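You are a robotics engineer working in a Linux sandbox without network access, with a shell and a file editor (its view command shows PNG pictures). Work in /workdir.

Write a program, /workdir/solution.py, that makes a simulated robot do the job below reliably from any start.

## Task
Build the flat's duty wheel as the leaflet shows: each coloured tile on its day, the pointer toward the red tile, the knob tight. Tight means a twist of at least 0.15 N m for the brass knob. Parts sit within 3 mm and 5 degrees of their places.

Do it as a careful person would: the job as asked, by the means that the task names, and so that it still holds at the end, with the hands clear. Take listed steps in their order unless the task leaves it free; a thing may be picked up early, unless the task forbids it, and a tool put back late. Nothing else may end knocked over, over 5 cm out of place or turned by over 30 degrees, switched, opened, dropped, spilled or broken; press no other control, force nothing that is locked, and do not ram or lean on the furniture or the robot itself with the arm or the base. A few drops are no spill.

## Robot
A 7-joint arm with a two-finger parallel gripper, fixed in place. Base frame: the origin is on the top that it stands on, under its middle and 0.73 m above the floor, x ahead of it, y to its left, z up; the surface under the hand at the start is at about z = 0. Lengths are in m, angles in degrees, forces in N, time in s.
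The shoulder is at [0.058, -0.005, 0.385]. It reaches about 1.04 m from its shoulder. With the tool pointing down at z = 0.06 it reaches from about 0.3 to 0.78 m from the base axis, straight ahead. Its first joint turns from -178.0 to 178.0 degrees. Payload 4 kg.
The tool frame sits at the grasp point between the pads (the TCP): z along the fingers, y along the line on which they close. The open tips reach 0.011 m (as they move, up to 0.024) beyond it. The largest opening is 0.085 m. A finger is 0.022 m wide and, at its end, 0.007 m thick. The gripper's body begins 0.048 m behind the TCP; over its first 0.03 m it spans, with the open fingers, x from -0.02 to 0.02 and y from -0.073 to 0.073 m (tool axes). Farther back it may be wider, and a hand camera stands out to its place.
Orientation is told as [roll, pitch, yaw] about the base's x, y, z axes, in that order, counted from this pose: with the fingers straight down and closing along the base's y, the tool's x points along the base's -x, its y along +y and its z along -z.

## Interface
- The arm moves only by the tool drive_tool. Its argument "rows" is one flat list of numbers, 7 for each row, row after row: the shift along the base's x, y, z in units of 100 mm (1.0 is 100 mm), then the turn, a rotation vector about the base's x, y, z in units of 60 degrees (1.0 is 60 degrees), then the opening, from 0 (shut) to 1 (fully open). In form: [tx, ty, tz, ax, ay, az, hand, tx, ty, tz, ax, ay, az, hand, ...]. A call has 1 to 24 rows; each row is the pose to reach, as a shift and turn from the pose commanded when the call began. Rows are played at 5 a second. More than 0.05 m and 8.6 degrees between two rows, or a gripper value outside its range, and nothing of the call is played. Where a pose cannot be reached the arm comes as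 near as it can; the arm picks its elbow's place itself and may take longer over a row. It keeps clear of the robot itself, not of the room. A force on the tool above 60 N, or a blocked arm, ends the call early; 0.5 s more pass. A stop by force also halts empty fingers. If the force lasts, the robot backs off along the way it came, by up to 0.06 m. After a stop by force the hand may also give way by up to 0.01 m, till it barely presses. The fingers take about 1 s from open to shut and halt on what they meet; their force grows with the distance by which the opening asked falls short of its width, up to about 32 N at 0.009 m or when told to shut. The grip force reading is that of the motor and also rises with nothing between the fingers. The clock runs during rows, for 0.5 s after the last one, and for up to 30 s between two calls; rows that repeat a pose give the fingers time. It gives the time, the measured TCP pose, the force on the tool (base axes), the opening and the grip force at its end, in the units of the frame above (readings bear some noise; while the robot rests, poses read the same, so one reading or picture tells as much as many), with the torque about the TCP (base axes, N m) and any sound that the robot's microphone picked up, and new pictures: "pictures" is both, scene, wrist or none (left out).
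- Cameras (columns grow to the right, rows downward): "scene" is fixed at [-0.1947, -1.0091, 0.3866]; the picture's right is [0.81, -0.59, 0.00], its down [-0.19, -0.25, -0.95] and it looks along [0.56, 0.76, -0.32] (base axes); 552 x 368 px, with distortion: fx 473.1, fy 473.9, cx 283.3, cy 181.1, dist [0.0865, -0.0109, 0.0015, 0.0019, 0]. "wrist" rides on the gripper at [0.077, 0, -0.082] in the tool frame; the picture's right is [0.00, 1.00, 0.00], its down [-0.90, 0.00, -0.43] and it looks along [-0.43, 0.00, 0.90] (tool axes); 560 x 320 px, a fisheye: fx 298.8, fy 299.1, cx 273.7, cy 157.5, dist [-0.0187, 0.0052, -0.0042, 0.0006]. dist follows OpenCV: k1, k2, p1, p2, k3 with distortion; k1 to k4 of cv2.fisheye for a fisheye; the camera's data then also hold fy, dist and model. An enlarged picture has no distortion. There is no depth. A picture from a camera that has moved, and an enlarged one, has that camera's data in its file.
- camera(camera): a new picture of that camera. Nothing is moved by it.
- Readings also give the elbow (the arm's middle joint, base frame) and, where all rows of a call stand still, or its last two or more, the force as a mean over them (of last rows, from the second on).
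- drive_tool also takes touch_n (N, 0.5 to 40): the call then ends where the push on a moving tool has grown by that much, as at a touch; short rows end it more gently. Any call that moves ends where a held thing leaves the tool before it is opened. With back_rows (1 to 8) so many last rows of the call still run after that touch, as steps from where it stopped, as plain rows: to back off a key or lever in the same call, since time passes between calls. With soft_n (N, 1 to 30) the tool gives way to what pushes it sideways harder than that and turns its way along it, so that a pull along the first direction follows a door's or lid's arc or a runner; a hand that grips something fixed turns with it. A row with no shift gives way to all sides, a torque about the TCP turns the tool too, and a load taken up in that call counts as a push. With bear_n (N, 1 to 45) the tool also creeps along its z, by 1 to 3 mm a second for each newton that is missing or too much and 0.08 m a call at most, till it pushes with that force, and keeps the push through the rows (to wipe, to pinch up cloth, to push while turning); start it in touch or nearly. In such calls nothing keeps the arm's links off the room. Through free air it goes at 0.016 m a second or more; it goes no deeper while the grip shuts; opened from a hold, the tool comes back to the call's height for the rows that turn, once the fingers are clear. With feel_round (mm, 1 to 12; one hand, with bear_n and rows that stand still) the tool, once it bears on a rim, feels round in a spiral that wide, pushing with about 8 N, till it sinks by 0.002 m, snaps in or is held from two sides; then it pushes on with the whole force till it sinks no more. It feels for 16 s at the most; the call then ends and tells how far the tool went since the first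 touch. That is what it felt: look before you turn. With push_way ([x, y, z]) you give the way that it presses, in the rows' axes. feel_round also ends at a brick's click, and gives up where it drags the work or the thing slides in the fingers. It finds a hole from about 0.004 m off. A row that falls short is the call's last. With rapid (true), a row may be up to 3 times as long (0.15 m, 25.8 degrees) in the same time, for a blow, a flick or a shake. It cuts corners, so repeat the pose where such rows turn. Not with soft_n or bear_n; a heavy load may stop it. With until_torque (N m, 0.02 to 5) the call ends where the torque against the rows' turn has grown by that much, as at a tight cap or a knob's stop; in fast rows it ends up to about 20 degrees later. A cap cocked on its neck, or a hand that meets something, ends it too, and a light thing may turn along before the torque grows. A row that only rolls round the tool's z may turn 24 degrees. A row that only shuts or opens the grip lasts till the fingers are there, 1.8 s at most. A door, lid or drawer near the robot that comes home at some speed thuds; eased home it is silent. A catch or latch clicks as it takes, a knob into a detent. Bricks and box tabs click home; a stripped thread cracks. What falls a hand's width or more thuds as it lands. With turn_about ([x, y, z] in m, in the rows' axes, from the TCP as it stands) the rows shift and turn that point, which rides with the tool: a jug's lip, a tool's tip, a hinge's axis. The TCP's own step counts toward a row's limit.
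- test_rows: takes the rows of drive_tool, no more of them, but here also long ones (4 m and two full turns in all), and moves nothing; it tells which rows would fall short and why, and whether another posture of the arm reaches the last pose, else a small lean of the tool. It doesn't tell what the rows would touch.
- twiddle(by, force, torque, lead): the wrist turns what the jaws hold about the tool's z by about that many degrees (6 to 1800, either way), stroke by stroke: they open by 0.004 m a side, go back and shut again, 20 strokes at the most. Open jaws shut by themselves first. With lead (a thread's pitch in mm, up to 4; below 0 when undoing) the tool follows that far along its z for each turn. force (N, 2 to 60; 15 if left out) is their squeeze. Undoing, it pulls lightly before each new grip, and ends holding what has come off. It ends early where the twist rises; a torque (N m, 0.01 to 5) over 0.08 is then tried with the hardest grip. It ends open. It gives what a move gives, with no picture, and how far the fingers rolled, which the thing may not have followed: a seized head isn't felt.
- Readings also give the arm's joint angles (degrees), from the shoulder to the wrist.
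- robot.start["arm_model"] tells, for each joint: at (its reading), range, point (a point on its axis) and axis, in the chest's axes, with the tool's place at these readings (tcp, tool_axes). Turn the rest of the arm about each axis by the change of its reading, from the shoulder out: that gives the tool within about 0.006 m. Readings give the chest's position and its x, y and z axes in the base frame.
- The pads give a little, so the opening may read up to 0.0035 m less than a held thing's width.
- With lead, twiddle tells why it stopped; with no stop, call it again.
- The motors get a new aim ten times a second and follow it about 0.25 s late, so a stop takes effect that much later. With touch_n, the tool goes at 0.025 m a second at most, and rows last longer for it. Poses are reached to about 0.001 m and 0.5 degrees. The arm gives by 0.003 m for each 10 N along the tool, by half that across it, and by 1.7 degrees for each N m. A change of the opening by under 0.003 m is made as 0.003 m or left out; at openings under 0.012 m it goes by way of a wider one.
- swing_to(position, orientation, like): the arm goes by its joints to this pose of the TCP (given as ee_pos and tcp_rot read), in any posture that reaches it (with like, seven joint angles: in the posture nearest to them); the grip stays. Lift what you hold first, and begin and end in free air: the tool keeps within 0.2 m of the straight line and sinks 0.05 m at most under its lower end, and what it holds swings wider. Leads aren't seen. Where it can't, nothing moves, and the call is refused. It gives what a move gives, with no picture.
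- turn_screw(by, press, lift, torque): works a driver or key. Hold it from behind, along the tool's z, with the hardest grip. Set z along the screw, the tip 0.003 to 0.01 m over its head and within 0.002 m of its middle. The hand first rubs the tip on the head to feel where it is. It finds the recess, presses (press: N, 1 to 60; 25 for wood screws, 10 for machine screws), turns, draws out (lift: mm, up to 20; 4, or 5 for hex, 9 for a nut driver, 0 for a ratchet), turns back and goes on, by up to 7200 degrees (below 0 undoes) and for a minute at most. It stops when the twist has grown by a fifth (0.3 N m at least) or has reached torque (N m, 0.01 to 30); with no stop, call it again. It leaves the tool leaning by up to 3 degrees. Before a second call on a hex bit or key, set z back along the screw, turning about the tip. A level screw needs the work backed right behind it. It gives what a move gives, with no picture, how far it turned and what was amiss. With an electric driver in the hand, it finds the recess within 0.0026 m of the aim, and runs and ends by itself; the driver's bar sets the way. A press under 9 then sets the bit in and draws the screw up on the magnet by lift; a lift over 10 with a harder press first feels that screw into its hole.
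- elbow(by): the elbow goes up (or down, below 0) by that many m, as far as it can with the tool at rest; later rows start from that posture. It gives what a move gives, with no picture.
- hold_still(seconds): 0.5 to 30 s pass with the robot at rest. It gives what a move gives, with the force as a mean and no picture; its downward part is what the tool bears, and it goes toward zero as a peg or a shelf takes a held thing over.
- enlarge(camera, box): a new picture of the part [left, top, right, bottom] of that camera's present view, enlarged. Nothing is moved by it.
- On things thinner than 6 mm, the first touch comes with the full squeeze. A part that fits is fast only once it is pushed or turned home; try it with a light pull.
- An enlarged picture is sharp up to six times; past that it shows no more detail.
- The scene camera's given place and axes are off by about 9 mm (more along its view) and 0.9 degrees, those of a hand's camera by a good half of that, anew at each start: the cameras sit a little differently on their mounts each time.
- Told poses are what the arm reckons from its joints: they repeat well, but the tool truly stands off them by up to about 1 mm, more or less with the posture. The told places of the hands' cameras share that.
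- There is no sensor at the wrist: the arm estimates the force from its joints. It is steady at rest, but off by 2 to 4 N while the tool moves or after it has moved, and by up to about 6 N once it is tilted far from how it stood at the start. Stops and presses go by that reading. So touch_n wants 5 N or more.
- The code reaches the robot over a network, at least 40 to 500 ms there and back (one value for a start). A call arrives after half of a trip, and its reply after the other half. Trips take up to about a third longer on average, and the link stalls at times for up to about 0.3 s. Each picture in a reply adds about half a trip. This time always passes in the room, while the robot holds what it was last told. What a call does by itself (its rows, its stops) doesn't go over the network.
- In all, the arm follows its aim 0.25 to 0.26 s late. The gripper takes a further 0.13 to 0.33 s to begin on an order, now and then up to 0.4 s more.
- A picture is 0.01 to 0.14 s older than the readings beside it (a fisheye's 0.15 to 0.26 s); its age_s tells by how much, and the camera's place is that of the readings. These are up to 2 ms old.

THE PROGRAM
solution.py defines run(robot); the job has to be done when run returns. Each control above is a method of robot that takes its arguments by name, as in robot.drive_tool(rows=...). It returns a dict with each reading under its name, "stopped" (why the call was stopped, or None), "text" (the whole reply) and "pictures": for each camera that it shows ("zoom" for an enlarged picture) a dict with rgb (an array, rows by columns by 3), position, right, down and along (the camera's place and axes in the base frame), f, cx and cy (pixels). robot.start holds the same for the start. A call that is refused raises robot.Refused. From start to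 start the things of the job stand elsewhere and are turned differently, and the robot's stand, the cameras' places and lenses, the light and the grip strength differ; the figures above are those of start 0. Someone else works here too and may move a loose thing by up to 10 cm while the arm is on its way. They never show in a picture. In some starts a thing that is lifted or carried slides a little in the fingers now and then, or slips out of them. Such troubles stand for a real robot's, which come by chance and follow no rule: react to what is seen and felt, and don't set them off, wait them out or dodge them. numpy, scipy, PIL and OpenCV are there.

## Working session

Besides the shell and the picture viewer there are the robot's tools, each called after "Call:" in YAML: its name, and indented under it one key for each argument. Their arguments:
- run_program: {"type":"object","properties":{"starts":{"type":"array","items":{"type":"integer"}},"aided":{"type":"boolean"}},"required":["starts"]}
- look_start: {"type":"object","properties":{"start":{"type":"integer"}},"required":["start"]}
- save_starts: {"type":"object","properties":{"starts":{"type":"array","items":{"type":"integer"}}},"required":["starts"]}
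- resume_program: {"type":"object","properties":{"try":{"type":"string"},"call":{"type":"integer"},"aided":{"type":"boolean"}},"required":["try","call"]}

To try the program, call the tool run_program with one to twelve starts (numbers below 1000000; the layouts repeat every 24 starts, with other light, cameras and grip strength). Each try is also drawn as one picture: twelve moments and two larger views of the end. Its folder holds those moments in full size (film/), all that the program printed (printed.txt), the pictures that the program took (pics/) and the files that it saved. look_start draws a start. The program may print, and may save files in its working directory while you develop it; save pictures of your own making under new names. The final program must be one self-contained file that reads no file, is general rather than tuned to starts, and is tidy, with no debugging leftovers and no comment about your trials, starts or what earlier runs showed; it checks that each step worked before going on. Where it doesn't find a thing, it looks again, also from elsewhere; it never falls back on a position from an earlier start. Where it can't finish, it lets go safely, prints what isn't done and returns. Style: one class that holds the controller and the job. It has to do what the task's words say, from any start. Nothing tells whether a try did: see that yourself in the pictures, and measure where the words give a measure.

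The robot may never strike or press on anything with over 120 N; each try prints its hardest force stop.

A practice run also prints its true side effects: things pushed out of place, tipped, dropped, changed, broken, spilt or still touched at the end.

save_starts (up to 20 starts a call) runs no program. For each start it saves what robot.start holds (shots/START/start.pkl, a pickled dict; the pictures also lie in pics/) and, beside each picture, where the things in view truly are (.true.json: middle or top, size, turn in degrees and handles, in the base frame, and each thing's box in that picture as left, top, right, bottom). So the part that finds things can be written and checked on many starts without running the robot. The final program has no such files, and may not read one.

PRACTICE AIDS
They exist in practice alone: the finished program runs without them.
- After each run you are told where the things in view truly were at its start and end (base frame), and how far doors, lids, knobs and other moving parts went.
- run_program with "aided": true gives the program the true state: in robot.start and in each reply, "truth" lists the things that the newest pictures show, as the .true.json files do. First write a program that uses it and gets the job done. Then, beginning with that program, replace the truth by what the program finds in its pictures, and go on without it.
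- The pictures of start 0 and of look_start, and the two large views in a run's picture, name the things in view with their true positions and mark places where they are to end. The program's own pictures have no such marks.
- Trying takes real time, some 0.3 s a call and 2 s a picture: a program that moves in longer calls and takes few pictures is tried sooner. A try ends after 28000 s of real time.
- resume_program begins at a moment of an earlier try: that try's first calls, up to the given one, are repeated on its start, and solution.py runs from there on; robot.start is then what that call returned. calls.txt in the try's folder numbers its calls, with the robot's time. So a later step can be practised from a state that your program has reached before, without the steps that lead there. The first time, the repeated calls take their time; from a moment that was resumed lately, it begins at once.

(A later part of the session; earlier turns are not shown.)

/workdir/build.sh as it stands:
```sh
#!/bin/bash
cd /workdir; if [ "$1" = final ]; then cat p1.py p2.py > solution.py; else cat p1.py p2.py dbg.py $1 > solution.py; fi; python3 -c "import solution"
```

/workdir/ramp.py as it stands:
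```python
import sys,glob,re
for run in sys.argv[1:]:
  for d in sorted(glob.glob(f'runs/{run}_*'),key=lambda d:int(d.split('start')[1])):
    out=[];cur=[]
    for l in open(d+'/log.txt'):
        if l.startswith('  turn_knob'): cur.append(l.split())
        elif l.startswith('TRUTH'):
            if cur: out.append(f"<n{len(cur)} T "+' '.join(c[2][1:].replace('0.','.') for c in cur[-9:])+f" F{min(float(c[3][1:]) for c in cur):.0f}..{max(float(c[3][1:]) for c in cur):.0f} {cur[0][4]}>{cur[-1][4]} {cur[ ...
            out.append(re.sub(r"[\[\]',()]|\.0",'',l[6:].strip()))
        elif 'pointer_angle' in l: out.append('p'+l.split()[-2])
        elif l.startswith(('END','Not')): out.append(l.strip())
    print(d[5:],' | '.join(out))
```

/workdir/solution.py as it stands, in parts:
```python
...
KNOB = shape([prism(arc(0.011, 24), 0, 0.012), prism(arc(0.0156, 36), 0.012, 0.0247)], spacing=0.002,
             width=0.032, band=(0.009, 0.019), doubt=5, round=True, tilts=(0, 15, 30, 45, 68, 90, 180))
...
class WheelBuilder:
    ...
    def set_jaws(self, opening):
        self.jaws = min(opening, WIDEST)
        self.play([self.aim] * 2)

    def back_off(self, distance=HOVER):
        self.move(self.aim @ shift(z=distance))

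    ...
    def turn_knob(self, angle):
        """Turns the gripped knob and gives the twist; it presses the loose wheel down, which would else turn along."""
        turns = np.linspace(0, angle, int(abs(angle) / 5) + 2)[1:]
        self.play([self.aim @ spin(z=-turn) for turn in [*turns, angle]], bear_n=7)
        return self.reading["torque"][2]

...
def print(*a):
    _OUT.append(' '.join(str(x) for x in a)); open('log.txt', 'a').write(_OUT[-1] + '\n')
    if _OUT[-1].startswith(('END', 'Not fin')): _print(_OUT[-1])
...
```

Call:
run_program:
  starts: [114,119,116,115,85,117]
  aided: true

```text
start 114: the program ran to its end; ended at 619 s after 298 calls; force stops 0; side effects: none; picture: runs/043_start114/film.png
truly, at the start (base frame, m): red duty tile middle [0.397, -0.529, 0.016], turned 109.0 degrees; blue duty tile middle [0.304, -0.017, 0.016], turned -68.0 degrees; white duty tile middle [0.273, -0.666, 0.016], turned 1.0 degrees; green duty tile middle [0.38, -0.125, 0.016], turned -76.0 degrees; orange duty tile middle [0.42, 0.033, 0.016], turned 40.0 degrees; purple duty tile middle [0.285, -0.525, 0.016], turned -99.0 degrees; yellow duty tile middle [0.285, -0.125, 0.016], turned -87.0 degrees; wooden collar middle [0.185, -0.125, 0.017], turned -90.0 degrees; black pointer middle [0.195, -0.642, 0.023], turned -180.0 degrees; brass knob middle [0.185, -0.015, 0.021], turned -90.0 degrees; duty wheel leaflet middle [0.635, -0.299, 0.133], turned -105.0 degrees; duty wheel base middle [0.309, -0.325, 0.037], turned -90.0 degrees; grey craft mat middle [0.295, -0.325, 0.009], turned -90.0 degrees
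truly, at the end (base frame, m): red duty tile middle [0.363, -0.327, 0.034], turned -90.0 degrees; blue duty tile middle [0.337, -0.381, 0.034], turned -141.0 degrees; white duty tile middle [0.278, -0.394, 0.034], turned 167.0 degrees; green duty tile middle [0.23, -0.356, 0.034], turned 115.0 degrees; orange duty tile middle [0.231, -0.296, 0.034], turned 64.0 degrees; purple duty tile middle [0.278, -0.258, 0.034], turned 13.0 degrees; yellow duty tile middle [0.337, -0.272, 0.034], turned -39.0 degrees; wooden collar middle [0.293, -0.327, 0.035], turned -101.0 degrees; black pointer middle [0.31, -0.327, 0.049], turned -91.0 degrees; brass knob middle [0.293, -0.326, 0.067], turned -134.0 degrees; duty wheel base middle [0.307, -0.326, 0.037], turned -90.0 degrees; grey craft mat middle [0.295, -0.325, 0.009], turned -90.0 degrees; duty wheel leaflet middle [0.635, -0.299, 0.133], turned -105.0 degrees
END t 619.2 seated 10

start 119: the program ran to its end; ended at 1241 s after 679 calls; force stops 0; side effects: none; picture: runs/043_start119/film.png
truly, at the start (base frame, m): red duty tile middle [0.413, -0.493, 0.016], turned 129.0 degrees; blue duty tile middle [0.285, 0.022, 0.016], turned -165.0 degrees; white duty tile middle [0.276, -0.612, 0.016], turned -40.0 degrees; green duty tile middle [0.427, -0.07, 0.016], turned 155.0 degrees; orange duty tile middle [0.424, 0.055, 0.016], turned -65.0 degrees; purple duty tile middle [0.301, -0.473, 0.016], turned -21.0 degrees; yellow duty tile middle [0.285, -0.075, 0.016], turned -87.0 degrees; wooden collar middle [0.185, -0.075, 0.017], turned -90.0 degrees; black pointer middle [0.195, -0.592, 0.023], turned -180.0 degrees; brass knob middle [0.185, 0.035, 0.021], turned -90.0 degrees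; duty wheel base middle [0.309, -0.275, 0.037], turned -90.0 degrees; grey craft mat middle [0.295, -0.275, 0.009], turned -90.0 degrees; duty wheel leaflet middle [0.628, -0.224, 0.133], turned -85.0 degrees
truly, at the end (base frame, m): red duty tile middle [0.323, -0.207, 0.034], turned -37.0 degrees; blue duty tile middle [0.351, -0.261, 0.034], turned -89.0 degrees; white duty tile middle [0.325, -0.316, 0.034], turned -140.0 degrees; green duty tile middle [0.267, -0.331, 0.034], turned 168.0 degrees; orange duty tile middle [0.219, -0.294, 0.034], turned 116.0 degrees; purple duty tile middle [0.217, -0.234, 0.034], turned 65.0 degrees; yellow duty tile middle [0.264, -0.195, 0.034], turned 14.0 degrees; wooden collar middle [0.281, -0.263, 0.035], turned -65.0 degrees; black pointer middle [0.294, -0.252, 0.049], turned -53.0 degrees; brass knob middle [0.281, -0.263, 0.067], turned -45.0 degrees; duty wheel base middle [0.289, -0.252, 0.037], turned -37.0 degrees; grey craft mat middle [0.296, -0.275, 0.009], turned -90.0 degrees; duty wheel leaflet middle [0.628, -0.224, 0.133], turned -85.0 degrees
Not finished: the knob does not get tight. Parts still to be fitted: none.
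END t 1240.6 seated 10

start 116: the program ran to its end; ended at 745 s after 276 calls; force stops 0; side effects: none; picture: runs/043_start116/film.png
truly, at the start (base frame, m): red duty tile middle [0.396, -0.466, 0.016], turned 29.0 degrees; blue duty tile middle [0.29, 0.15, 0.014], turned 7.0 degrees; white duty tile middle [0.267, -0.704, 0.014], turned 68.0 degrees; green duty tile middle [0.446, -0.077, 0.016], turned 86.0 degrees; orange duty tile middle [0.437, 0.131, 0.016], turned 22.0 degrees; purple duty tile middle [0.285, -0.475, 0.016], turned -99.0 degrees; yellow duty tile middle [0.335, -0.082, 0.016], turned 122.0 degrees; wooden collar middle [0.092, -0.157, 0.009], turned -66.0 degrees; black pointer middle [0.195, -0.592, 0.023], turned -180.0 degrees; brass knob middle [0.185, 0.035, 0.021], turned -90.0 degrees; duty wheel leaflet middle [0.613, -0.327, 0.133], turned -95.0 degrees; duty wheel base middle [0.309, -0.275, 0.037], turned -90.0 degrees
truly, at the end (base frame, m): red duty tile middle [0.365, -0.275, 0.034], turned -90.0 degrees; blue duty tile middle [0.338, -0.329, 0.034], turned -142.0 degrees; white duty tile middle [0.279, -0.343, 0.034], turned 167.0 degrees; green duty tile middle [0.232, -0.305, 0.034], turned 115.0 degrees; orange duty tile middle [0.233, -0.244, 0.034], turned 64.0 degrees; purple duty tile middle [0.281, -0.207, 0.034], turned 13.0 degrees; yellow duty tile middle [0.339, -0.221, 0.034], turned -39.0 degrees; wooden collar middle [0.296, -0.275, 0.035], turned -24.0 degrees; black pointer middle [0.312, -0.275, 0.049], turned -91.0 degrees; brass knob middle [0.295, -0.275, 0.067], turned -150.0 degrees; duty wheel base middle [0.309, -0.275, 0.037], turned -90.0 degrees; grey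 craft mat middle [0.295, -0.275, 0.009], turned -90.0 degrees; duty wheel leaflet middle [0.613, -0.327, 0.133], turned -95.0 degrees
END t 744.6 seated 10

start 115: the program ran to its end; ended at 734 s after 298 calls; force stops 0; side effects: none; picture: runs/043_start115/film.png
truly, at the start (base frame, m): red duty tile middle [0.411, -0.527, 0.016], turned -101.0 degrees; blue duty tile middle [0.285, 0.005, 0.016], turned -102.0 degrees; white duty tile middle [0.265, -0.662, 0.016], turned 115.0 degrees; green duty tile middle [0.376, -0.108, 0.016], turned -70.0 degrees; orange duty tile middle [0.417, 0.078, 0.016], turned -44.0 degrees; purple duty tile middle [0.285, -0.525, 0.016], turned -99.0 degrees; yellow duty tile middle [0.285, -0.125, 0.016], turned -87.0 degrees; wooden collar middle [0.185, -0.125, 0.017], turned -90.0 degrees; black pointer middle [0.195, -0.642, 0.023], turned -180.0 degrees; brass knob middle [0.185, -0.015, 0.021], turned -90.0 degrees; duty wheel base middle [0.309, -0.325, 0.037], turned -90.0 degrees; grey craft mat middle [0.295, -0.325, 0.009], turned -90.0 degrees
truly, at the end (base frame, m): red duty tile middle [0.364, -0.321, 0.034], turned -88.0 degrees; blue duty tile middle [0.341, -0.377, 0.034], turned -138.0 degrees; white duty tile middle [0.282, -0.393, 0.034], turned 170.0 degrees; green duty tile middle [0.233, -0.357, 0.034], turned 118.0 degrees; orange duty tile middle [0.231, -0.297, 0.034], turned 68.0 degrees; purple duty tile middle [0.276, -0.257, 0.034], turned 16.0 degrees; yellow duty tile middle [0.336, -0.268, 0.034], turned -36.0 degrees; wooden collar middle [0.295, -0.324, 0.035], turned -102.0 degrees; black pointer middle [0.311, -0.323, 0.049], turned -88.0 degrees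; brass knob middle [0.295, -0.324, 0.067], turned -128.0 degrees; duty wheel base middle [0.308, -0.324, 0.037], turned -88.0 degrees; grey craft mat middle [0.295, -0.325, 0.009], turned -90.0 degrees; duty wheel leaflet middle [0.607, -0.3, 0.133], turned -96.0 degrees
END t 734.3 seated 10

start 85: the program ran to its end; ended at 654 s after 280 calls; force stops 0; side effects: none; picture: runs/043_start85/film.png
truly, at the start (base frame, m): red duty tile middle [0.418, -0.523, 0.016], turned 141.0 degrees; blue duty tile middle [0.285, 0.005, 0.016], turned -102.0 degrees; white duty tile middle [0.452, -0.622, 0.016], turned -25.0 degrees; green duty tile middle [0.431, -0.138, 0.016], turned 17.0 degrees; orange duty tile middle [0.472, 0.041, 0.013], turned 147.0 degrees; purple duty tile middle [0.285, -0.525, 0.016], turned -99.0 degrees; yellow duty tile middle [0.289, -0.148, 0.016], turned 100.0 degrees; wooden collar middle [0.185, -0.125, 0.017], turned -90.0 degrees; black pointer middle [0.195, -0.642, 0.023], turned -180.0 degrees; brass knob middle [0.185, -0.015, 0.021], turned -90.0 degrees; duty wheel base middle [0.309, -0.325, 0.037], turned -90.0 degrees; grey craft mat middle [0.295, -0.325, 0.009], turned -90.0 degrees
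truly, at the end (base frame, m): red duty tile middle [0.366, -0.325, 0.034], turned -90.0 degrees; blue duty tile middle [0.339, -0.38, 0.034], turned -142.0 degrees; white duty tile middle [0.281, -0.393, 0.034], turned 167.0 degrees; green duty tile middle [0.233, -0.355, 0.034], turned 116.0 degrees; orange duty tile middle [0.233, -0.295, 0.034], turned 65.0 degrees; purple duty tile middle [0.281, -0.257, 0.034], turned 13.0 degrees; yellow duty tile middle [0.34, -0.271, 0.034], turned -39.0 degrees; wooden collar middle [0.297, -0.325, 0.035], turned -95.0 degrees; black pointer middle [0.313, -0.326, 0.049], turned -90.0 degrees; brass knob middle [0.296, -0.325, 0.067], turned -135.0 degrees; duty wheel base middle [0.31, -0.325, 0.037], turned -90.0 degrees; grey craft mat middle [0.295, -0.325, 0.009], turned -90.0 degrees; duty wheel leaflet middle [0.634, -0.342, 0.133], turned -85.0 degrees
END t 653.8 seated 10

start 117: the program ran to its end; ended at 578 s after 227 calls; force stops 0; side effects: none; picture: runs/043_start117/film.png
truly, at the start (base frame, m): red duty tile middle [0.436, -0.455, 0.016], turned -78.0 degrees; blue duty tile middle [0.285, 0.144, 0.016], turned -155.0 degrees; white duty tile middle [0.268, -0.595, 0.016], turned 124.0 degrees; green duty tile middle [0.427, -0.087, 0.016], turned -123.0 degrees; orange duty tile middle [0.435, 0.076, 0.016], turned -144.0 degrees; purple duty tile middle [0.285, -0.475, 0.016], turned -99.0 degrees; yellow duty tile middle [0.285, -0.075, 0.016], turned -87.0 degrees; wooden collar middle [0.105, -0.358, 0.009], turned 175.0 degrees; black pointer middle [0.195, -0.592, 0.023], turned -180.0 degrees; brass knob middle [0.185, 0.035, 0.021], turned -90.0 degrees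; duty wheel base middle [0.309, -0.275, 0.037], turned -90.0 degrees; grey craft mat middle [0.295, -0.275, 0.009], turned -90.0 degrees
truly, at the end (base frame, m): red duty tile middle [0.365, -0.276, 0.034], turned -90.0 degrees; blue duty tile middle [0.339, -0.33, 0.034], turned -141.0 degrees; white duty tile middle [0.279, -0.344, 0.034], turned 167.0 degrees; green duty tile middle [0.233, -0.306, 0.034], turned 116.0 degrees; orange duty tile middle [0.233, -0.245, 0.034], turned 64.0 degrees; purple duty tile middle [0.279, -0.208, 0.034], turned 13.0 degrees; yellow duty tile middle [0.338, -0.221, 0.034], turned -38.0 degrees; wooden collar middle [0.295, -0.276, 0.035], turned 142.0 degrees; black pointer middle [0.313, -0.276, 0.049], turned -90.0 degrees; brass knob middle [0.295, -0.275, 0.067], turned -143.0 degrees; duty wheel base middle [0.309, -0.275, 0.037], turned -90.0 degrees; grey craft mat middle [0.295, -0.275, 0.009], turned -90.0 degrees; duty wheel leaflet middle [0.642, -0.209, 0.133], turned -89.0 degrees
END t 577.6 seated 10
```

```bash
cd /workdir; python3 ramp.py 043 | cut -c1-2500
```

```text
043_start85 nter -90 knob -88 base -90 t604 | p0.3 | <n24 T .12 .09 .13 .20 .16 .16 .31 .35 .53 F5..10 z88.3>z87.9 o0.0316>o0.0316 g25.9> | nter -90 knob -135 base -90 t650 | p-0.5 | END t 653.8 seated 10
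043_start114 nter -90 knob -86 base -90 t537 | p-0.0 | <n38 T .06 -.01 -.02 .18 .23 .26 .31 .20 .27 F5..8 z87.5>z83.3 o0.0316>o0.0316 g20.0> | nter -91 knob -133 base -90 t595 | <n8 T .17 .11 .22 .29 .40 .27 .44 .37 F6..7 z86.1>z84.5 o0.0316>o0.0316 g19.6> | nter -91 knob -134 base -90 t616 | p-0.8 | END t 619.2 seated 10
043_start115 nter -89 knob -82 base -90 t599 | p1.3 | <n16 T -.23 -.13 -.11 -.12 -.09 .26 .25 .21 .04 F6..8 z87.1>z83.8 o0.032>o0.0314 g37.1> | nter -96 knob -131 base -88 t642 | p-8.7 | <n1 T .08 F6..6 z86.0>z86.0 o0.0307>o0.0307 g36.3> | nter -96 knob -73 base -88 t661 | p-8.8 | nter -88 knob -73 base -88 t678 | p-0.2 | <n28 T -.18 -.22 -.15 -.16 .17 .09 .05 .36 .37 F5..10 z87.3>z86.9 o0.0307>o0.0307 g35.3> | nter -88 knob -128 base -88 t730 | p-0.7 | END t 734.3 seated 10
043_start116 nter -90 knob -102 base -90 t686 | p0.2 | <n27 T -.04 .11 .06 .03 .12 .30 .02 .18 .38 F4..9 z87.5>z86.8 o0.0316>o0.0308 g43.7> | nter -91 knob -150 base -90 t741 | p-0.5 | END t 744.6 seated 10
043_start117 nter -90 knob -100 base -90 t525 | p0.3 | <n24 T -.20 -.06 -.22 -.02 -.13 .07 .00 .15 .33 F4..9 z86.7>z85.4 o0.0316>o0.0307 g19.6> | nter -90 knob -143 base -90 t574 | p-0.6 | END t 577.6 seated 10
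043_start119 nter -90 knob -26 base -90 t642 | p0.0 | <n23 T .01 .02 .08 -.10 .42 .38 .40 .35 .36 F5..10 z87.5>z86.3 o0.0316>o0.0319 g34.8> | nter -106 knob -91 base -90 t690 | p-17.4 | <n1 T -.01 F7..7 z82.4>z82.4 o0.0313>o0.0313 g34.8> | nter -106 knob -91 base -90 t709 | p-16.9 | nter -103 knob -87 base -86 t725 | p-16.2 | nter -98 knob -82 base -81 t742 | p-16.1 | nter -94 knob -79 base -78 t758 | p-16.1 | nter -83 knob -68 base -67 t774 | <n20 T .59 .61 .47 .50 .30 .49 .41 .34 .22 F6..8 z87.4>z83.5 o0.0319>o0.0316 g35.1> | nter -84 knob -69 base -68 t810 | <n20 T .40 .38 .25 .22 .08 .14 .33 .41 .56 F6..9 z86.1>z82.7 o0.0313>o0.0307 g33.7> | nter -84 knob -70 base -68 t846 | <n9 T .25 .18 .37 .50 .56 .61 .63 .62 .58 F5..10 z86.7>z84.8 o0.0316>o0.0316 g34.7> | nter -84 knob -71 base -68 t870 | p-16.4 | <n1 T -.47 F6..6 z83.2>z83.2 o0.0316>o0.0316 g33.9> | nter -84 knob -71 base -68 t888 | p-16.4 | nter -78 knob -65 base -62 t903 | p-16.1 | nter -69 knob -56 base -53 t918 | p-16.1 | nter -57 knob -44 base -42 t934 | p-16.1 | nter -51 knob -38 base -36 t949 | <n19 T .50 .40 .37 .32 .25 .25 .22 .25 .27 F6..8 z87.8>z83.7 o0.0316>o0.0307 g34.5> | nter -51 knob -39 base -36 t987 | <n20 T .47 .41 .32 .41 .25 .25 .26 .32 .33 F6..9 z86.4>z82.7 o0.0316>o0.0307 g34.7> | nter -51 knob -40 base -36 t1023 | <n20 T .39 .45 .36 .32 .32 .30 .11 .25 .38 F5..8 z86.8>z82.8 o0.0316>o0.0307 g35.1> | nter -52 knob -41 base -36 t1059 | <n20 T .44 .50 .34 .43 .36 .36 .24 .17 .29 F4..7 z86.4>z82.5 o0.0316>o0.0307 g35.4> | nter -52 knob -42 base -36 t1096 | <n20 T .43 .45 .40 .27 .27 .17 .12 .22 .32 F5..9 z86.4>z82.6 o0.0316>o0.0307 g34.6> | nter -52 knob -43 base -37 t1133 | <n19 T .59 .39 .31 .28 .18 .22 .22 .31 .16 F5..8 z86.6>z82.6 o0.0316>o0.0313 g34.9> | nter -52 knob -44 base -37 t1168 |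 <n18 T .57 .53 .50 .48 .37 .40 .29 .34 .31 F5..9 z86.5>z82.7 o0.0316>o0.0316 g34.8> | nter -52 knob -45 base -37 t1202 | <n21 T .45 .46 .26 .34 .41 .32 .36 .24 .13 F3..10 z86.1>z82.4 o0.0316>o0.0307 g35.1> | nter -53 knob -45 base -37 t1239 | Not finished: the knob does not get tight. Parts still to be fitted: none. | END t 1240.6 seated 10
```

View /workdir/runs/043_start119/film.png

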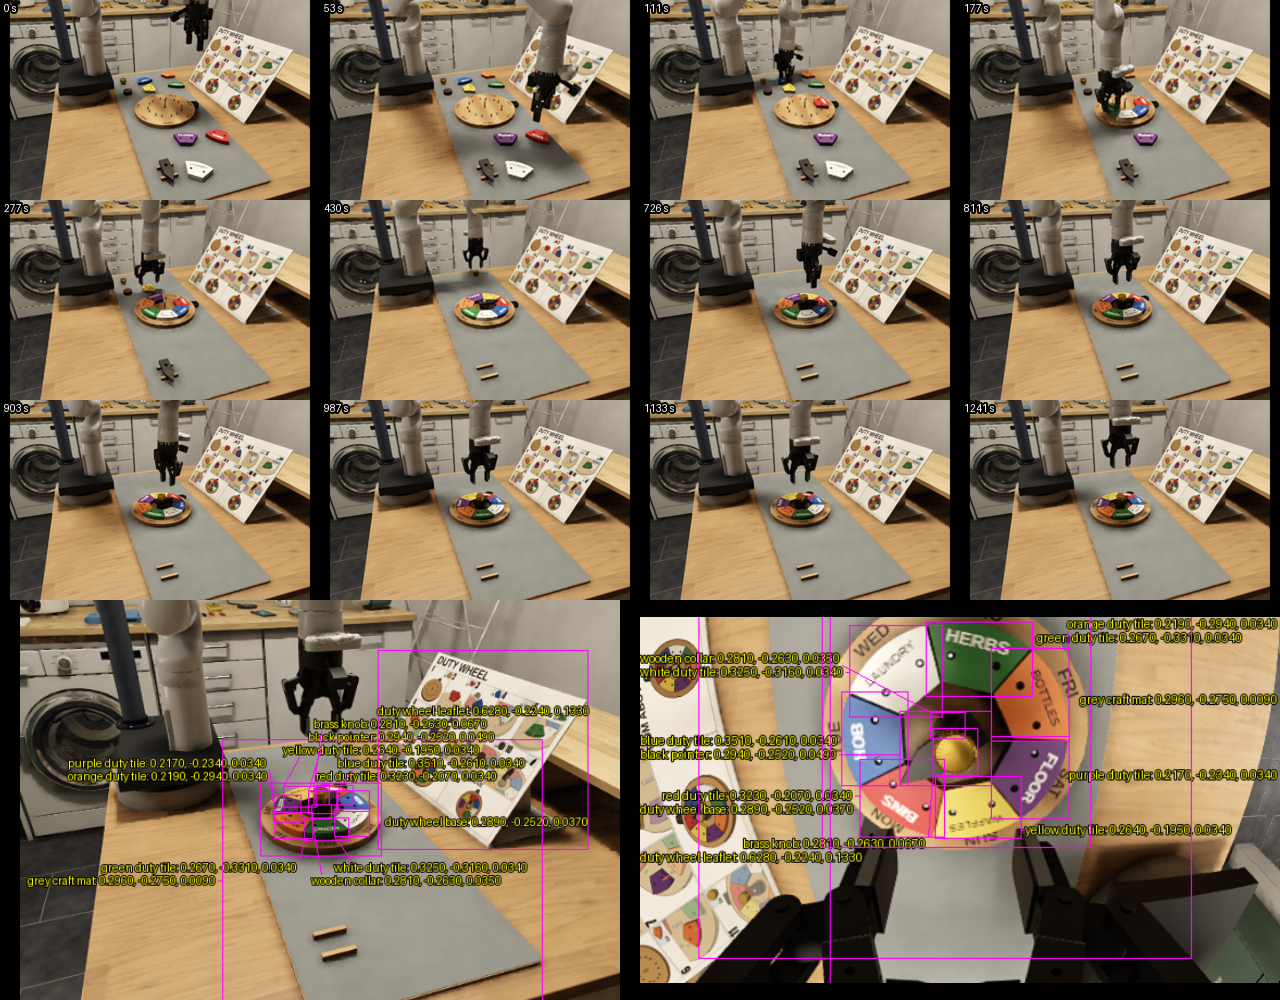

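```bash
cd /workdir && cp p1.py p1_v7.py && cp p2.py p2_v7.py && cp solution_v6.py solution.py && cmp solution.py runs/041_start112/solution.py && echo same
```

```text
same
```

Call:
run_program:
  starts: [124]

```text
start 124: the program ran to its end; ended at 600 s after 221 calls; force stops 0; side effects: none; picture: runs/044_start124/film.png
truly, at the start (base frame, m): red duty tile middle [0.38, -0.475, 0.016], turned -82.0 degrees; blue duty tile middle [0.302, 0.155, 0.014], turned 168.0 degrees; white duty tile middle [0.362, -0.664, 0.016], turned -176.0 degrees; green duty tile middle [0.4, -0.081, 0.016], turned -153.0 degrees; orange duty tile middle [0.475, 0.062, 0.014], turned -18.0 degrees; purple duty tile middle [0.285, -0.475, 0.016], turned -99.0 degrees; yellow duty tile middle [0.285, -0.075, 0.016], turned -87.0 degrees; wooden collar middle [0.12, -0.251, 0.014], turned -59.0 degrees; black pointer middle [0.195, -0.592, 0.023], turned -180.0 degrees; brass knob middle [0.185, 0.035, 0.021], turned -90.0 degrees; duty wheel leaflet middle [0.597, -0.247, 0.133], turned -93.0 degrees; duty wheel base middle [0.309, -0.275, 0.037], turned -90.0 degrees; grey craft mat middle [0.295, -0.275, 0.009], turned -90.0 degrees
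truly, at the end (base frame, m): red duty tile middle [0.365, -0.275, 0.034], turned -89.0 degrees; blue duty tile middle [0.339, -0.33, 0.034], turned -141.0 degrees; white duty tile middle [0.28, -0.343, 0.034], turned 167.0 degrees; green duty tile middle [0.232, -0.305, 0.034], turned 116.0 degrees; orange duty tile middle [0.232, -0.245, 0.034], turned 65.0 degrees; purple duty tile middle [0.28, -0.207, 0.034], turned 13.0 degrees; yellow duty tile middle [0.339, -0.22, 0.034], turned -38.0 degrees; wooden collar middle [0.295, -0.276, 0.035], turned -33.0 degrees; black pointer middle [0.312, -0.275, 0.049], turned -91.0 degrees; brass knob middle [0.295, -0.275, 0.067], turned -145.0 degrees; duty wheel base middle [0.309, -0.275, 0.037], turned -90.0 degrees; grey craft mat middle [0.295, -0.275, 0.009], turned -90.0 degrees; duty wheel leaflet middle [0.597, -0.247, 0.133], turned -93.0 degrees
```

```bash
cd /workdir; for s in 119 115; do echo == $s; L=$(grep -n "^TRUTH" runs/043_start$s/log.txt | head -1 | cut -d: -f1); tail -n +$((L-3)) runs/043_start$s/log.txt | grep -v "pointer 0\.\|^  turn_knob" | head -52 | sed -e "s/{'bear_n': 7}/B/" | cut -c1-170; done
```

```text
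== 119
  twiddle {'by': 720, 'force': 15, 'torque': 0.3, 'lead': 1.25} None {'fingers rolled': 720.0, 'strokes': 5, 'ee_pos': [0.2937, -0.2751, 0.092], 'tcp_rot': [0.4, 0.0, -49
  twiddle {'by': 720, 'force': 15, 'torque': 0.3, 'lead': 1.25} None {'fingers rolled': 720.0, 'strokes': 5, 'ee_pos': [0.2933, -0.2752, 0.0897], 'tcp_rot': [0.3, -0.5, -
  twiddle {'by': 679.9999999999995, 'force': 15, 'torque': 0.3, 'lead': 1.25} None {'fingers rolled': 680.0, 'strokes': 5, 'ee_pos': [0.2936, -0.2748, 0.0864], 'tcp_rot':
TRUTH [('nter', -90.0), ('knob', -26.0), ('base', -90.0)] t642
    t644 play n2  [293.6 -274.8 86.3 y170.5 t1.4] err 0.1 0.0 F[-0.6, -0.1, -0.7] o0.0549 j7 -77.4 
    t645 play n5  [292.3 -273.2 161.5 y170.5 t1.4] err 0.3 0.0 F[-0.9, -0.4, -0.6] o0.0549 j7 -91.2 
  #54 wheel 0.73 [293.3 -276.0 25.7 y0.2 t0.3]
  #54 knob 0.76 [293.8 -275.9 52.2 y1.8 t0.3] knob  seat [0.4 0.1 -2.5 y1.5 t0.3]
sits_right ['knob'] True t645
fit ['knob'] None t645
  #55 wheel 0.72 [293.6 -275.7 25.8 y0.5 t0.0]
pointer_angle 0.0 t645
    t653 play n20  [293.5 -275.9 163.0 y-49.5 t0.3] err 0.4 0.3 F[-1.4, 0.3, -0.5] o0.048 j7 12.3 
  #56 wheel 0.72 [293.8 -275.7 25.9 y0.4 t0.2]
    t655 play n5  [293.5 -275.3 118.0 y-49.6 t0.3] err 0.6 0.3 F[-0.7, 0.0, -0.2] o0.048 j7 14.2 
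    t658 play n8 {'touch_n': 8} [294.0 -275.6 87.2 y-49.6 t0.3] err 0.5 0.3 F[-0.8, -1.4, 0.3] o0.048 j7 15.2 
    t659 play n2  [294.1 -276.0 87.5 y-49.6 t0.2] err 0.4 0.3 F[1.0, -0.3, -0.3] o0.0316 j7 15.6 
    t660 play n2 B [294.1 -276.0 87.5 y-51.4 t0.2] err 0.3 0.3 F[-2.9, 0.6, 9.7] o0.0316 j7 14.5 
    t662 play n2 B [294.0 -276.0 87.5 y-53.0 t0.1] err 0.2 0.5 F[-1.5, 0.2, 8.3] o0.0316 j7 13.5 
    t663 play n2 B [294.0 -276.0 87.5 y-55.4 t0.1] err 0.1 0.0 F[-1.8, 0.6, 8.4] o0.0316 j7 12.1 
    t664 play n2 B [294.0 -276.0 87.5 y-57.1 t0.1] err 0.1 0.3 F[-2.8, 0.4, 8.2] o0.0316 j7 11.1 
    t665 play n2 B [294.0 -276.0 87.4 y-59.2 t0.1] err 0.1 0.1 F[-2.8, 0.4, 8.8] o0.0316 j7 9.9 
    t666 play n2 B [293.9 -276.1 87.4 y-61.5 t0.1] err 0.2 0.2 F[-2.1, 1.2, 7.0] o0.0316 j7 8.5 
    t668 play n2 B [293.9 -276.1 87.4 y-63.2 t0.1] err 0.1 0.2 F[-1.9, 0.9, 6.4] o0.0316 j7 7.5 
    t669 play n2 B [293.9 -276.1 87.4 y-65.3 t0.0] err 0.1 0.1 F[-2.3, 0.6, 7.2] o0.0316 j7 6.2 
    t670 play n2 B [293.9 -276.1 87.4 y-67.5 t0.0] err 0.1 0.2 F[-1.6, -0.1, 8.1] o0.0316 j7 5.0 
    t671 play n2 B [293.9 -276.1 87.4 y-69.2 t0.0] err 0.0 0.2 F[-1.4, -0.1, 7.1] o0.0316 j7 4.0 
    t672 play n2 B [293.8 -276.3 87.5 y-71.5 t0.0] err 0.3 0.2 F[-1.3, 0.2, 7.4] o0.0316 j7 2.6 
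    t673 play n2 B [293.8 -276.3 87.5 y-73.3 t0.0] err 0.2 0.1 F[0.1, -0.3, 7.2] o0.0316 j7 1.5 
    t675 play n2 B [293.8 -276.3 87.5 y-75.3 t0.0] err 0.1 0.1 F[-1.0, -0.3, 7.5] o0.0316 j7 0.3 
    t676 play n2 B [293.8 -276.3 87.5 y-77.1 t0.0] err 0.1 0.2 F[-2.0, -0.1, 8.1] o0.0316 j7 -0.8 
    t677 play n2 B [293.7 -276.3 87.5 y-79.1 t0.0] err 0.1 0.2 F[-1.5, -0.1, 7.9] o0.0316 j7 -2.0 
    t678 play n2 B [293.7 -276.3 87.5 y-81.4 t0.0] err 0.1 0.2 F[-0.7, -0.2, 5.4] o0.0316 j7 -3.3 
    t679 play n2 B [293.7 -276.3 87.4 y-83.4 t0.0] err 0.1 0.1 F[-2.0, -0.4, 7.1] o0.0316 j7 -4.6 
    t680 play n2 B [293.7 -276.3 87.3 y-85.2 t0.0] err 0.2 0.1 F[-1.9, -0.8, 7.8] o0.0316 j7 -5.6 
    t682 play n2 B [293.7 -276.4 87.2 y-86.4 t0.1] err 0.2 0.9 F[-1.6, -0.3, 7.2] o0.0319 j7 -6.4 
    t683 play n2 B [293.6 -276.4 87.0 y-88.5 t0.3] err 0.4 0.6 F[-2.2, -0.8, 6.8] o0.0319 j7 -7.7 
    t684 play n2 B [293.7 -276.2 86.9 y-90.8 t0.1] err 0.4 0.1 F[-2.0, 0.3, 7.0] o0.0319 j7 -9.0 
    t685 play n2 B [293.7 -276.2 86.6 y-92.7 t0.3] err 0.6 0.2 F[-3.9, -0.8, 6.5] o0.0319 j7 -10.2 
    t686 play n2 B [293.6 -276.1 86.3 y-94.9 t0.1] err 0.7 0.2 F[-3.2, -1.3, 6.6] o0.0319 j7 -11.4 
    t688 play n2  [293.6 -276.1 86.3 y-95.0 t0.2] err 0.5 0.3 F[-1.4, 0.0, 0.2] o0.0484 j7 -11.4 
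    t690 play n5  [293.9 -275.7 158.8 y-95.4 t0.1] err 2.9 0.6 F[-1.3, 0.2, -1.1] o0.0484 j7 -18.9 
TRUTH [('nter', -106.0), ('knob', -91.0), ('base', -90.0)] t690
tighten [] None t690
  #57 wheel 0.71 [293.7 -275.7 25.7 y0.8 t0.1]
!! pointer_angle -17.4 t690
    t695 play n8  [294.2 -275.8 160.1 y-49.5 t0.4] err 2.6 0.5 F[-1.2, -0.3, 0.0] o0.0484 j7 13.4 
  #58 wheel 0.73 [294.0 -275.4 25.8 y0.5 t0.2]
    t698 play n5  [294.0 -274.6 116.1 y-49.6 t0.3] err 1.8 0.3 F[0.7, -0.2, 0.3] o0.0484 j7 16.1 
    t700 play n7 {'touch_n': 8} [293.9 -275.1 86.5 y-49.6 t0.3] err 1.2 0.3 F[-0.4, -0.9, 0.8] o0.0484 j7 17.2 
    t701 play n2  [294.2 -275.3 86.7 y-49.3 t0.2] err 0.7 0.3 F[-0.6, -0.7, 0.5] o0.0313 j7 17.6 
    t705 play n14 B [294.5 -274.8 82.4 y10.3 t0.1] err 4.8 0.3 F[-0.6, 3.1, 7.3] o0.0313 j7 50.7 
== 115
  twiddle {'by': 720, 'force': 15, 'torque': 0.3, 'lead': 1.25} None {'fingers rolled': 720.0, 'strokes': 5, 'ee_pos': [0.2946, -0.3252, 0.0928], 'tcp_rot': [0.3, -0.4, -
  twiddle {'by': 720, 'force': 15, 'torque': 0.3, 'lead': 1.25} None {'fingers rolled': 720.0, 'strokes': 5, 'ee_pos': [0.2942, -0.3246, 0.0897], 'tcp_rot': [-0.3, -0.7, 
  twiddle {'by': 679.9999999999995, 'force': 15, 'torque': 0.3, 'lead': 1.25} None {'fingers rolled': 680.0, 'strokes': 5, 'ee_pos': [0.2947, -0.3244, 0.087], 'tcp_rot': 
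TRUTH [('nter', -89.0), ('knob', -82.0), ('base', -90.0)] t599
    t601 play n2  [294.6 -324.4 86.9 y173.6 t1.4] err 0.1 0.0 F[0.5, 0.6, -0.9] o0.0547 j7 -79.6 
    t603 play n5  [294.6 -322.9 162.7 y173.6 t1.4] err 0.8 0.0 F[-0.7, -0.8, -0.7] o0.0547 j7 -89.3 
  #51 wheel 0.69 [294.9 -324.6 25.3 y-0.2 t0.2]
  #51 knob 0.79 [295.3 -324.5 51.4 y-1.8 t0.3] knob  seat [0.5 0.1 -2.8 y-1.5 t0.3]
sits_right ['knob'] True t603
fit ['knob'] None t603
  #52 wheel 0.71 [294.9 -324.5 25.5 y-0.1 t0.1]
pointer_angle 1.3 t603
    t611 play n20  [294.9 -324.6 162.4 y-49.9 t0.2] err 0.2 0.3 F[-0.4, -0.9, 0.3] o0.048 j7 14.9 
  #53 wheel 0.71 [294.8 -324.5 25.6 y-0.1 t0.0]
    t613 play n5  [294.9 -324.9 116.5 y-50.0 t0.3] err 0.8 0.3 F[1.3, -0.4, 0.3] o0.048 j7 16.4 
    t616 play n7 {'touch_n': 8} [294.8 -324.5 86.8 y-50.0 t0.3] err 0.4 0.3 F[0.8, -0.8, 0.1] o0.048 j7 17.2 
    t618 play n2  [294.6 -324.9 87.1 y-50.0 t0.2] err 0.5 0.2 F[-0.6, -1.5, 1.0] o0.032 j7 17.2 
    t619 play n2 B [294.6 -324.9 87.1 y-52.0 t0.3] err 0.3 0.2 F[-0.6, 0.5, 7.9] o0.032 j7 15.9 
    t620 play n2 B [294.7 -324.8 87.1 y-53.8 t0.4] err 0.1 0.3 F[-2.4, 0.3, 8.5] o0.032 j7 14.8 
    t621 play n2 B [294.7 -324.9 87.0 y-56.1 t0.4] err 0.2 0.2 F[-1.6, 0.3, 7.4] o0.032 j7 13.4 
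    t623 play n2 B [294.7 -324.9 87.0 y-57.9 t0.3] err 0.1 0.1 F[-2.6, 0.4, 6.3] o0.032 j7 12.2 
    t624 play n2 B [294.8 -324.9 87.0 y-60.0 t0.2] err 0.1 0.1 F[-3.1, -0.3, 7.8] o0.032 j7 11.0 
    t625 play n2 B [294.8 -324.9 87.0 y-61.8 t0.3] err 0.1 0.2 F[-1.9, 0.3, 7.0] o0.032 j7 9.8 
    t626 play n2 B [294.8 -324.9 87.0 y-64.1 t0.3] err 0.1 0.2 F[-1.3, 1.0, 6.9] o0.032 j7 8.3 
    t628 play n2 B [294.9 -324.9 87.0 y-66.1 t0.3] err 0.1 0.1 F[-2.4, 0.1, 6.6] o0.032 j7 7.0 
    t629 play n2 B [294.9 -324.9 86.9 y-68.1 t0.3] err 0.1 0.1 F[-2.6, -0.8, 7.0] o0.032 j7 5.8 
    t630 play n2 B [294.9 -324.9 86.9 y-69.9 t0.3] err 0.1 0.1 F[-2.1, -0.4, 7.7] o0.032 j7 4.6 
    t632 play n2 B [294.9 -324.9 86.9 y-71.8 t0.3] err 0.1 0.2 F[-1.9, -0.9, 7.4] o0.032 j7 3.4 
    t633 play n2 B [295.0 -324.9 86.9 y-74.0 t0.3] err 0.1 0.1 F[-3.7, 0.9, 7.2] o0.032 j7 2.0 
    t634 play n2 B [294.8 -323.8 84.1 y-75.7 t0.1] err 3.0 0.3 F[-0.9, 2.0, 5.5] o0.0317 j7 1.2 
    t636 play n2 B [294.9 -324.3 84.1 y-77.8 t0.2] err 2.0 0.2 F[-2.7, 0.4, 6.4] o0.0317 j7 -0.1 
    t637 play n2 B [295.0 -324.8 84.0 y-79.5 t0.1] err 1.5 0.4 F[-1.6, 0.7, 6.7] o0.0317 j7 -1.3 
    t638 play n2 B [295.3 -325.2 83.8 y-81.9 t0.2] err 1.4 0.2 F[-1.9, 1.8, 6.2] o0.0314 j7 -2.9 
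    t640 play n2  [295.3 -325.2 83.8 y-82.1 t0.2] err 1.0 0.3 F[-0.3, 0.2, -1.0] o0.048 j7 -2.9 
    t642 play n5  [295.0 -324.9 156.1 y-82.1 t0.1] err 3.3 0.2 F[-0.5, -0.4, -1.4] o0.048 j7 -7.3 
TRUTH [('nter', -96.0), ('knob', -131.0), ('base', -88.0)] t642
tighten [] None t642
  #54 wheel 0.72 [295.0 -323.4 25.6 y2.5 t0.1]
!! pointer_angle -8.7 t642
    t647 play n5  [295.3 -322.7 159.7 y-57.8 t0.2] err 2.6 0.3 F[0.3, -0.6, -1.3] o0.048 j7 10.2 
  #55 wheel 0.71 [295.1 -323.1 25.8 y2.5 t0.1]
    t649 play n5  [295.3 -322.9 115.2 y-57.5 t0.0] err 2.0 0.0 F[-0.6, 0.4, 0.6] o0.048 j7 12.5 
    t652 play n7 {'touch_n': 8} [294.9 -322.8 85.7 y-57.5 t0.0] err 1.5 0.0 F[-0.4, 0.8, -0.7] o0.048 j7 13.6 
    t654 play n2  [294.7 -323.0 86.0 y-57.5 t0.1] err 0.8 0.1 F[-0.8, -0.6, -0.9] o0.0314 j7 13.6 
    t657 play n14 B [294.3 -323.7 86.0 y2.2 t0.1] err 1.1 0.3 F[-1.7, -1.1, 5.6] o0.0307 j7 49.8 
    t659 play n2  [294.3 -323.7 86.0 y2.3 t0.1] err 0.8 0.1 F[0.0, -0.1, 0.3] o0.048 j7 49.8 
    t661 play n5  [294.9 -323.1 158.1 y2.2 t0.2] err 3.2 0.2 F[0.7, -1.6, -1.6] o0.048 j7 50.6 
TRUTH [('nter', -96.0), ('knob', -73.0), ('base', -88.0)] t661
  #56 wheel 0.76 [295.4 -323.5 25.7 y2.5 t0.1]
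!! pointer_angle -8.8 t661
    t666 play n3  [321.7 -325.9 143.3 y-6.1 t0.2] err 2.3 0.3 F[-1.1, 0.1, -0.7] o0.0442 j7 42.2 
  #57 wheel 0.74 [295.3 -323.3 25.7 y2.4 t0.0]
```

```bash
cd /workdir && awk '$2>640 && $2<712 {printf "%s:%s:%s ", $1,$2,substr($4,1,3)} END{print ""}' runs/043_start119/calls.txt; awk '$2>598 && $2<645 {printf "%s:%s:%s ", $1,$2,substr($4,1,3)} END{print ""}' runs/043_start115/calls.txt; for s in 119 115; do grep "^  turn_knob" runs/043_start$s/log.txt | head -24 | awk '{printf "%s ", $3} END{print ""}'; done; grep -n "turn_knob\|TRUTH" runs/040_start85/log.txt | head -24 | cut -c1-90; grep -n "^calibrate" runs/043_start119/log.txt runs/043_start115/log.txt
```

```text
248:641.5:twi 249:641.8:cam 250:643.5:dri 251:645.3:dri 252:645.6:enl 253:646.2:enl 254:652.8:dri 255:653.1:enl 256:655.2:dri 257:657.6:dri 258:659.3:dri 259:660.5:dri 260:661.7:dri 261:662.9:dri 262:664.0:dri 263:665.2:dri 264:666.4:dri 265:667.5:dri 266:668.7:dri 267:669.9:dri 268:671.0:dri 269:672.2:dri 270:673.4:dri 271:674.6:dri 272:675.7:dri 273:676.9:dri 274:678.1:dri 275:679.2:dri 276:680.4:dri 277:681.6:dri 278:682.8:dri 279:683.9:dri 280:685.1:dri 281:686.3:dri 282:688.5:dri 283:690.2:dri 284:690.5:cam 285:690.9:enl 286:695.1:dri 287:695.4:enl 288:697.5:dri 289:699.6:dri 290:701.4:dri 291:705.0:dri 292:707.2:dri 293:709.0:dri 294:709.2:cam 295:709.6:enl 
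210:599.0:twi 211:599.4:cam 212:601.0:dri 213:602.9:dri 214:603.3:enl 215:604.0:enl 216:610.8:dri 217:611.2:enl 218:613.4:dri 219:615.7:dri 220:617.6:dri 221:618.8:dri 222:620.1:dri 223:621.4:dri 224:622.7:dri 225:624.0:dri 226:625.2:dri 227:626.5:dri 228:627.7:dri 229:629.0:dri 230:630.3:dri 231:631.5:dri 232:632.9:dri 233:634.2:dri 234:635.5:dri 235:636.8:dri 236:638.1:dri 237:640.4:dri 238:642.3:dri 239:642.6:cam 240:643.1:enl 
T0.18 T0.07 T0.04 T0.05 T0.04 T0.08 T0.08 T0.14 T0.16 T0.05 T0.03 T0.17 T0.06 T0.07 T0.01 T0.02 T0.08 T-0.10 T0.42 T0.38 T0.40 T0.35 T0.36 T-0.01 
T-0.01 T0.04 T0.00 T-0.05 T-0.11 T-0.24 T-0.17 T-0.23 T-0.13 T-0.11 T-0.12 T-0.09 T0.26 T0.25 T0.21 T0.04 T0.08 T-0.04 T-0.15 T-0.04 T-0.15 T-0.07 T-0.19 T-0.16 
357:TRUTH [('nter', -90.0), ('knob', -35.0), ('base', -90.0)] t531
462:  turn_knob 2 T0.15 F8.5 z87.7 y-52.2 o0.0308 g25.9
464:  turn_knob 2 T0.17 F5.6 z87.7 y-54.2 o0.0308 g26.2
466:  turn_knob 2 T0.19 F6.8 z87.6 y-56.3 o0.0308 g25.8
468:  turn_knob 2 T0.20 F7.1 z87.6 y-58.3 o0.0308 g25.8
470:  turn_knob 2 T0.09 F9.0 z87.6 y-60.2 o0.0308 g25.6
472:  turn_knob 2 T0.10 F8.3 z87.6 y-62.0 o0.0308 g25.6
474:  turn_knob 2 T0.13 F8.3 z87.6 y-64.2 o0.0308 g25.6
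476:  turn_knob 2 T0.13 F6.4 z87.6 y-66.3 o0.0308 g25.7
478:  turn_knob 2 T0.12 F6.1 z87.5 y-68.1 o0.0308 g25.6
480:  turn_knob 2 T0.04 F8.0 z87.5 y-70.2 o0.0308 g25.9
482:  turn_knob 2 T0.17 F5.4 z87.3 y-72.4 o0.032 g25.4
484:  turn_knob 2 T0.31 F8.8 z87.6 y-73.6 o0.032 g26.6
486:  turn_knob 2 T0.34 F6.2 z87.6 y-75.8 o0.0316 g25.8
488:  turn_knob 2 T0.28 F6.4 z87.4 y-77.5 o0.0316 g26.2
490:  turn_knob 2 T0.26 F5.4 z87.3 y-79.6 o0.0316 g25.7
492:  turn_knob 2 T0.11 F4.8 z87.3 y-81.9 o0.0312 g25.8
494:  turn_knob 2 T0.32 F5.6 z87.1 y-84.0 o0.0312 g25.8
496:  turn_knob 2 T0.37 F7.5 z87.1 y-85.6 o0.0308 g25.5
498:  turn_knob 2 T0.41 F8.6 z86.9 y-87.4 o0.0308 g25.7
500:  turn_knob 2 T0.41 F7.7 z86.8 y-89.6 o0.0308 g26.1
502:  turn_knob 2 T0.50 F7.5 z86.7 y-91.6 o0.0312 g26.0
505:TRUTH [('nter', -76.0), ('knob', -75.0), ('base', -89.0)] t574
605:  turn_knob -60 T0.03 F7.6 z86.8 y9.9 o0.0316 g25.7
runs/043_start119/log.txt:21:calibrate True [  0.14   3.42 -11.09] [-0.49 -0.52 -0.11] [295.1 -275.4 26.2 y0.2 t0.0]
runs/043_start115/log.txt:21:calibrate True [ 2.2  -4.61 -0.92] [ 0.28 -0.14 -0.04] [295.7 -324.4 25.8 y-0.1 t0.0]
```

```bash
cd /workdir && cat > res119.py <<'EOF'

def run(robot):
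    r = robot.hold_still(seconds=.5); r['pictures'] = robot.camera(camera='wrist')['pictures']; robot.start = r
    b = WheelBuilder(robot)
    def truth():
        print('TRUTH', [(t['name'][-4:], *[round(1000*c,1) for c in t['centre']], t['yaw']) for t in robot.camera(camera="scene")['truth'] if any(k in t['name'] for k in ('pointer','knob','base','collar'))])
    b.jaws = KNOB.width - 0.012
    truth()
    for i in range(14):
        b.turn_knob(2); truth()
        if 'sound' in b.reading['text']: print(b.reading['text'])
    b.set_jaws(KNOB.width + 0.016); truth()
    b.back_off(); truth()
    print('END')
EOF
./build.sh res119.py
```

```text
(no output)
```

Call:
resume_program:
  try: "043_start119"
  call: 270
  aided: true

```text
start 119: the program ran to its end; ended at 703 s after 35 calls; force stops 0; side effects: none; picture: runs/045_start119/film.png
truly, at the start (base frame, m): red duty tile middle [0.413, -0.493, 0.016], turned 129.0 degrees; blue duty tile middle [0.285, 0.022, 0.016], turned -165.0 degrees; white duty tile middle [0.276, -0.612, 0.016], turned -40.0 degrees; green duty tile middle [0.427, -0.07, 0.016], turned 155.0 degrees; orange duty tile middle [0.424, 0.055, 0.016], turned -65.0 degrees; purple duty tile middle [0.301, -0.473, 0.016], turned -21.0 degrees; yellow duty tile middle [0.285, -0.075, 0.016], turned -87.0 degrees; wooden collar middle [0.185, -0.075, 0.017], turned -90.0 degrees; black pointer middle [0.195, -0.592, 0.023], turned -180.0 degrees; brass knob middle [0.185, 0.035, 0.021], turned -90.0 degrees; duty wheel base middle [0.309, -0.275, 0.037], turned -90.0 degrees; grey craft mat middle [0.295, -0.275, 0.009], turned -90.0 degrees; duty wheel leaflet middle [0.628, -0.224, 0.133], turned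 -85.0 degrees
truly, at the end (base frame, m): red duty tile middle [0.364, -0.275, 0.034], turned -90.0 degrees; blue duty tile middle [0.338, -0.33, 0.034], turned -141.0 degrees; white duty tile middle [0.279, -0.343, 0.034], turned 167.0 degrees; green duty tile middle [0.231, -0.306, 0.034], turned 116.0 degrees; orange duty tile middle [0.231, -0.245, 0.034], turned 64.0 degrees; purple duty tile middle [0.278, -0.208, 0.034], turned 13.0 degrees; yellow duty tile middle [0.337, -0.221, 0.034], turned -38.0 degrees; wooden collar middle [0.294, -0.276, 0.035], turned -109.0 degrees; black pointer middle [0.311, -0.275, 0.049], turned -90.0 degrees; brass knob middle [0.294, -0.275, 0.067], turned -78.0 degrees; duty wheel base middle [0.307, -0.275, 0.037], turned -90.0 degrees; grey craft mat middle [0.295, -0.275, 0.009], turned -90.0 degrees; duty wheel leaflet middle [0.628, -0.224, 0.133], turned -85.0 degrees
END
```

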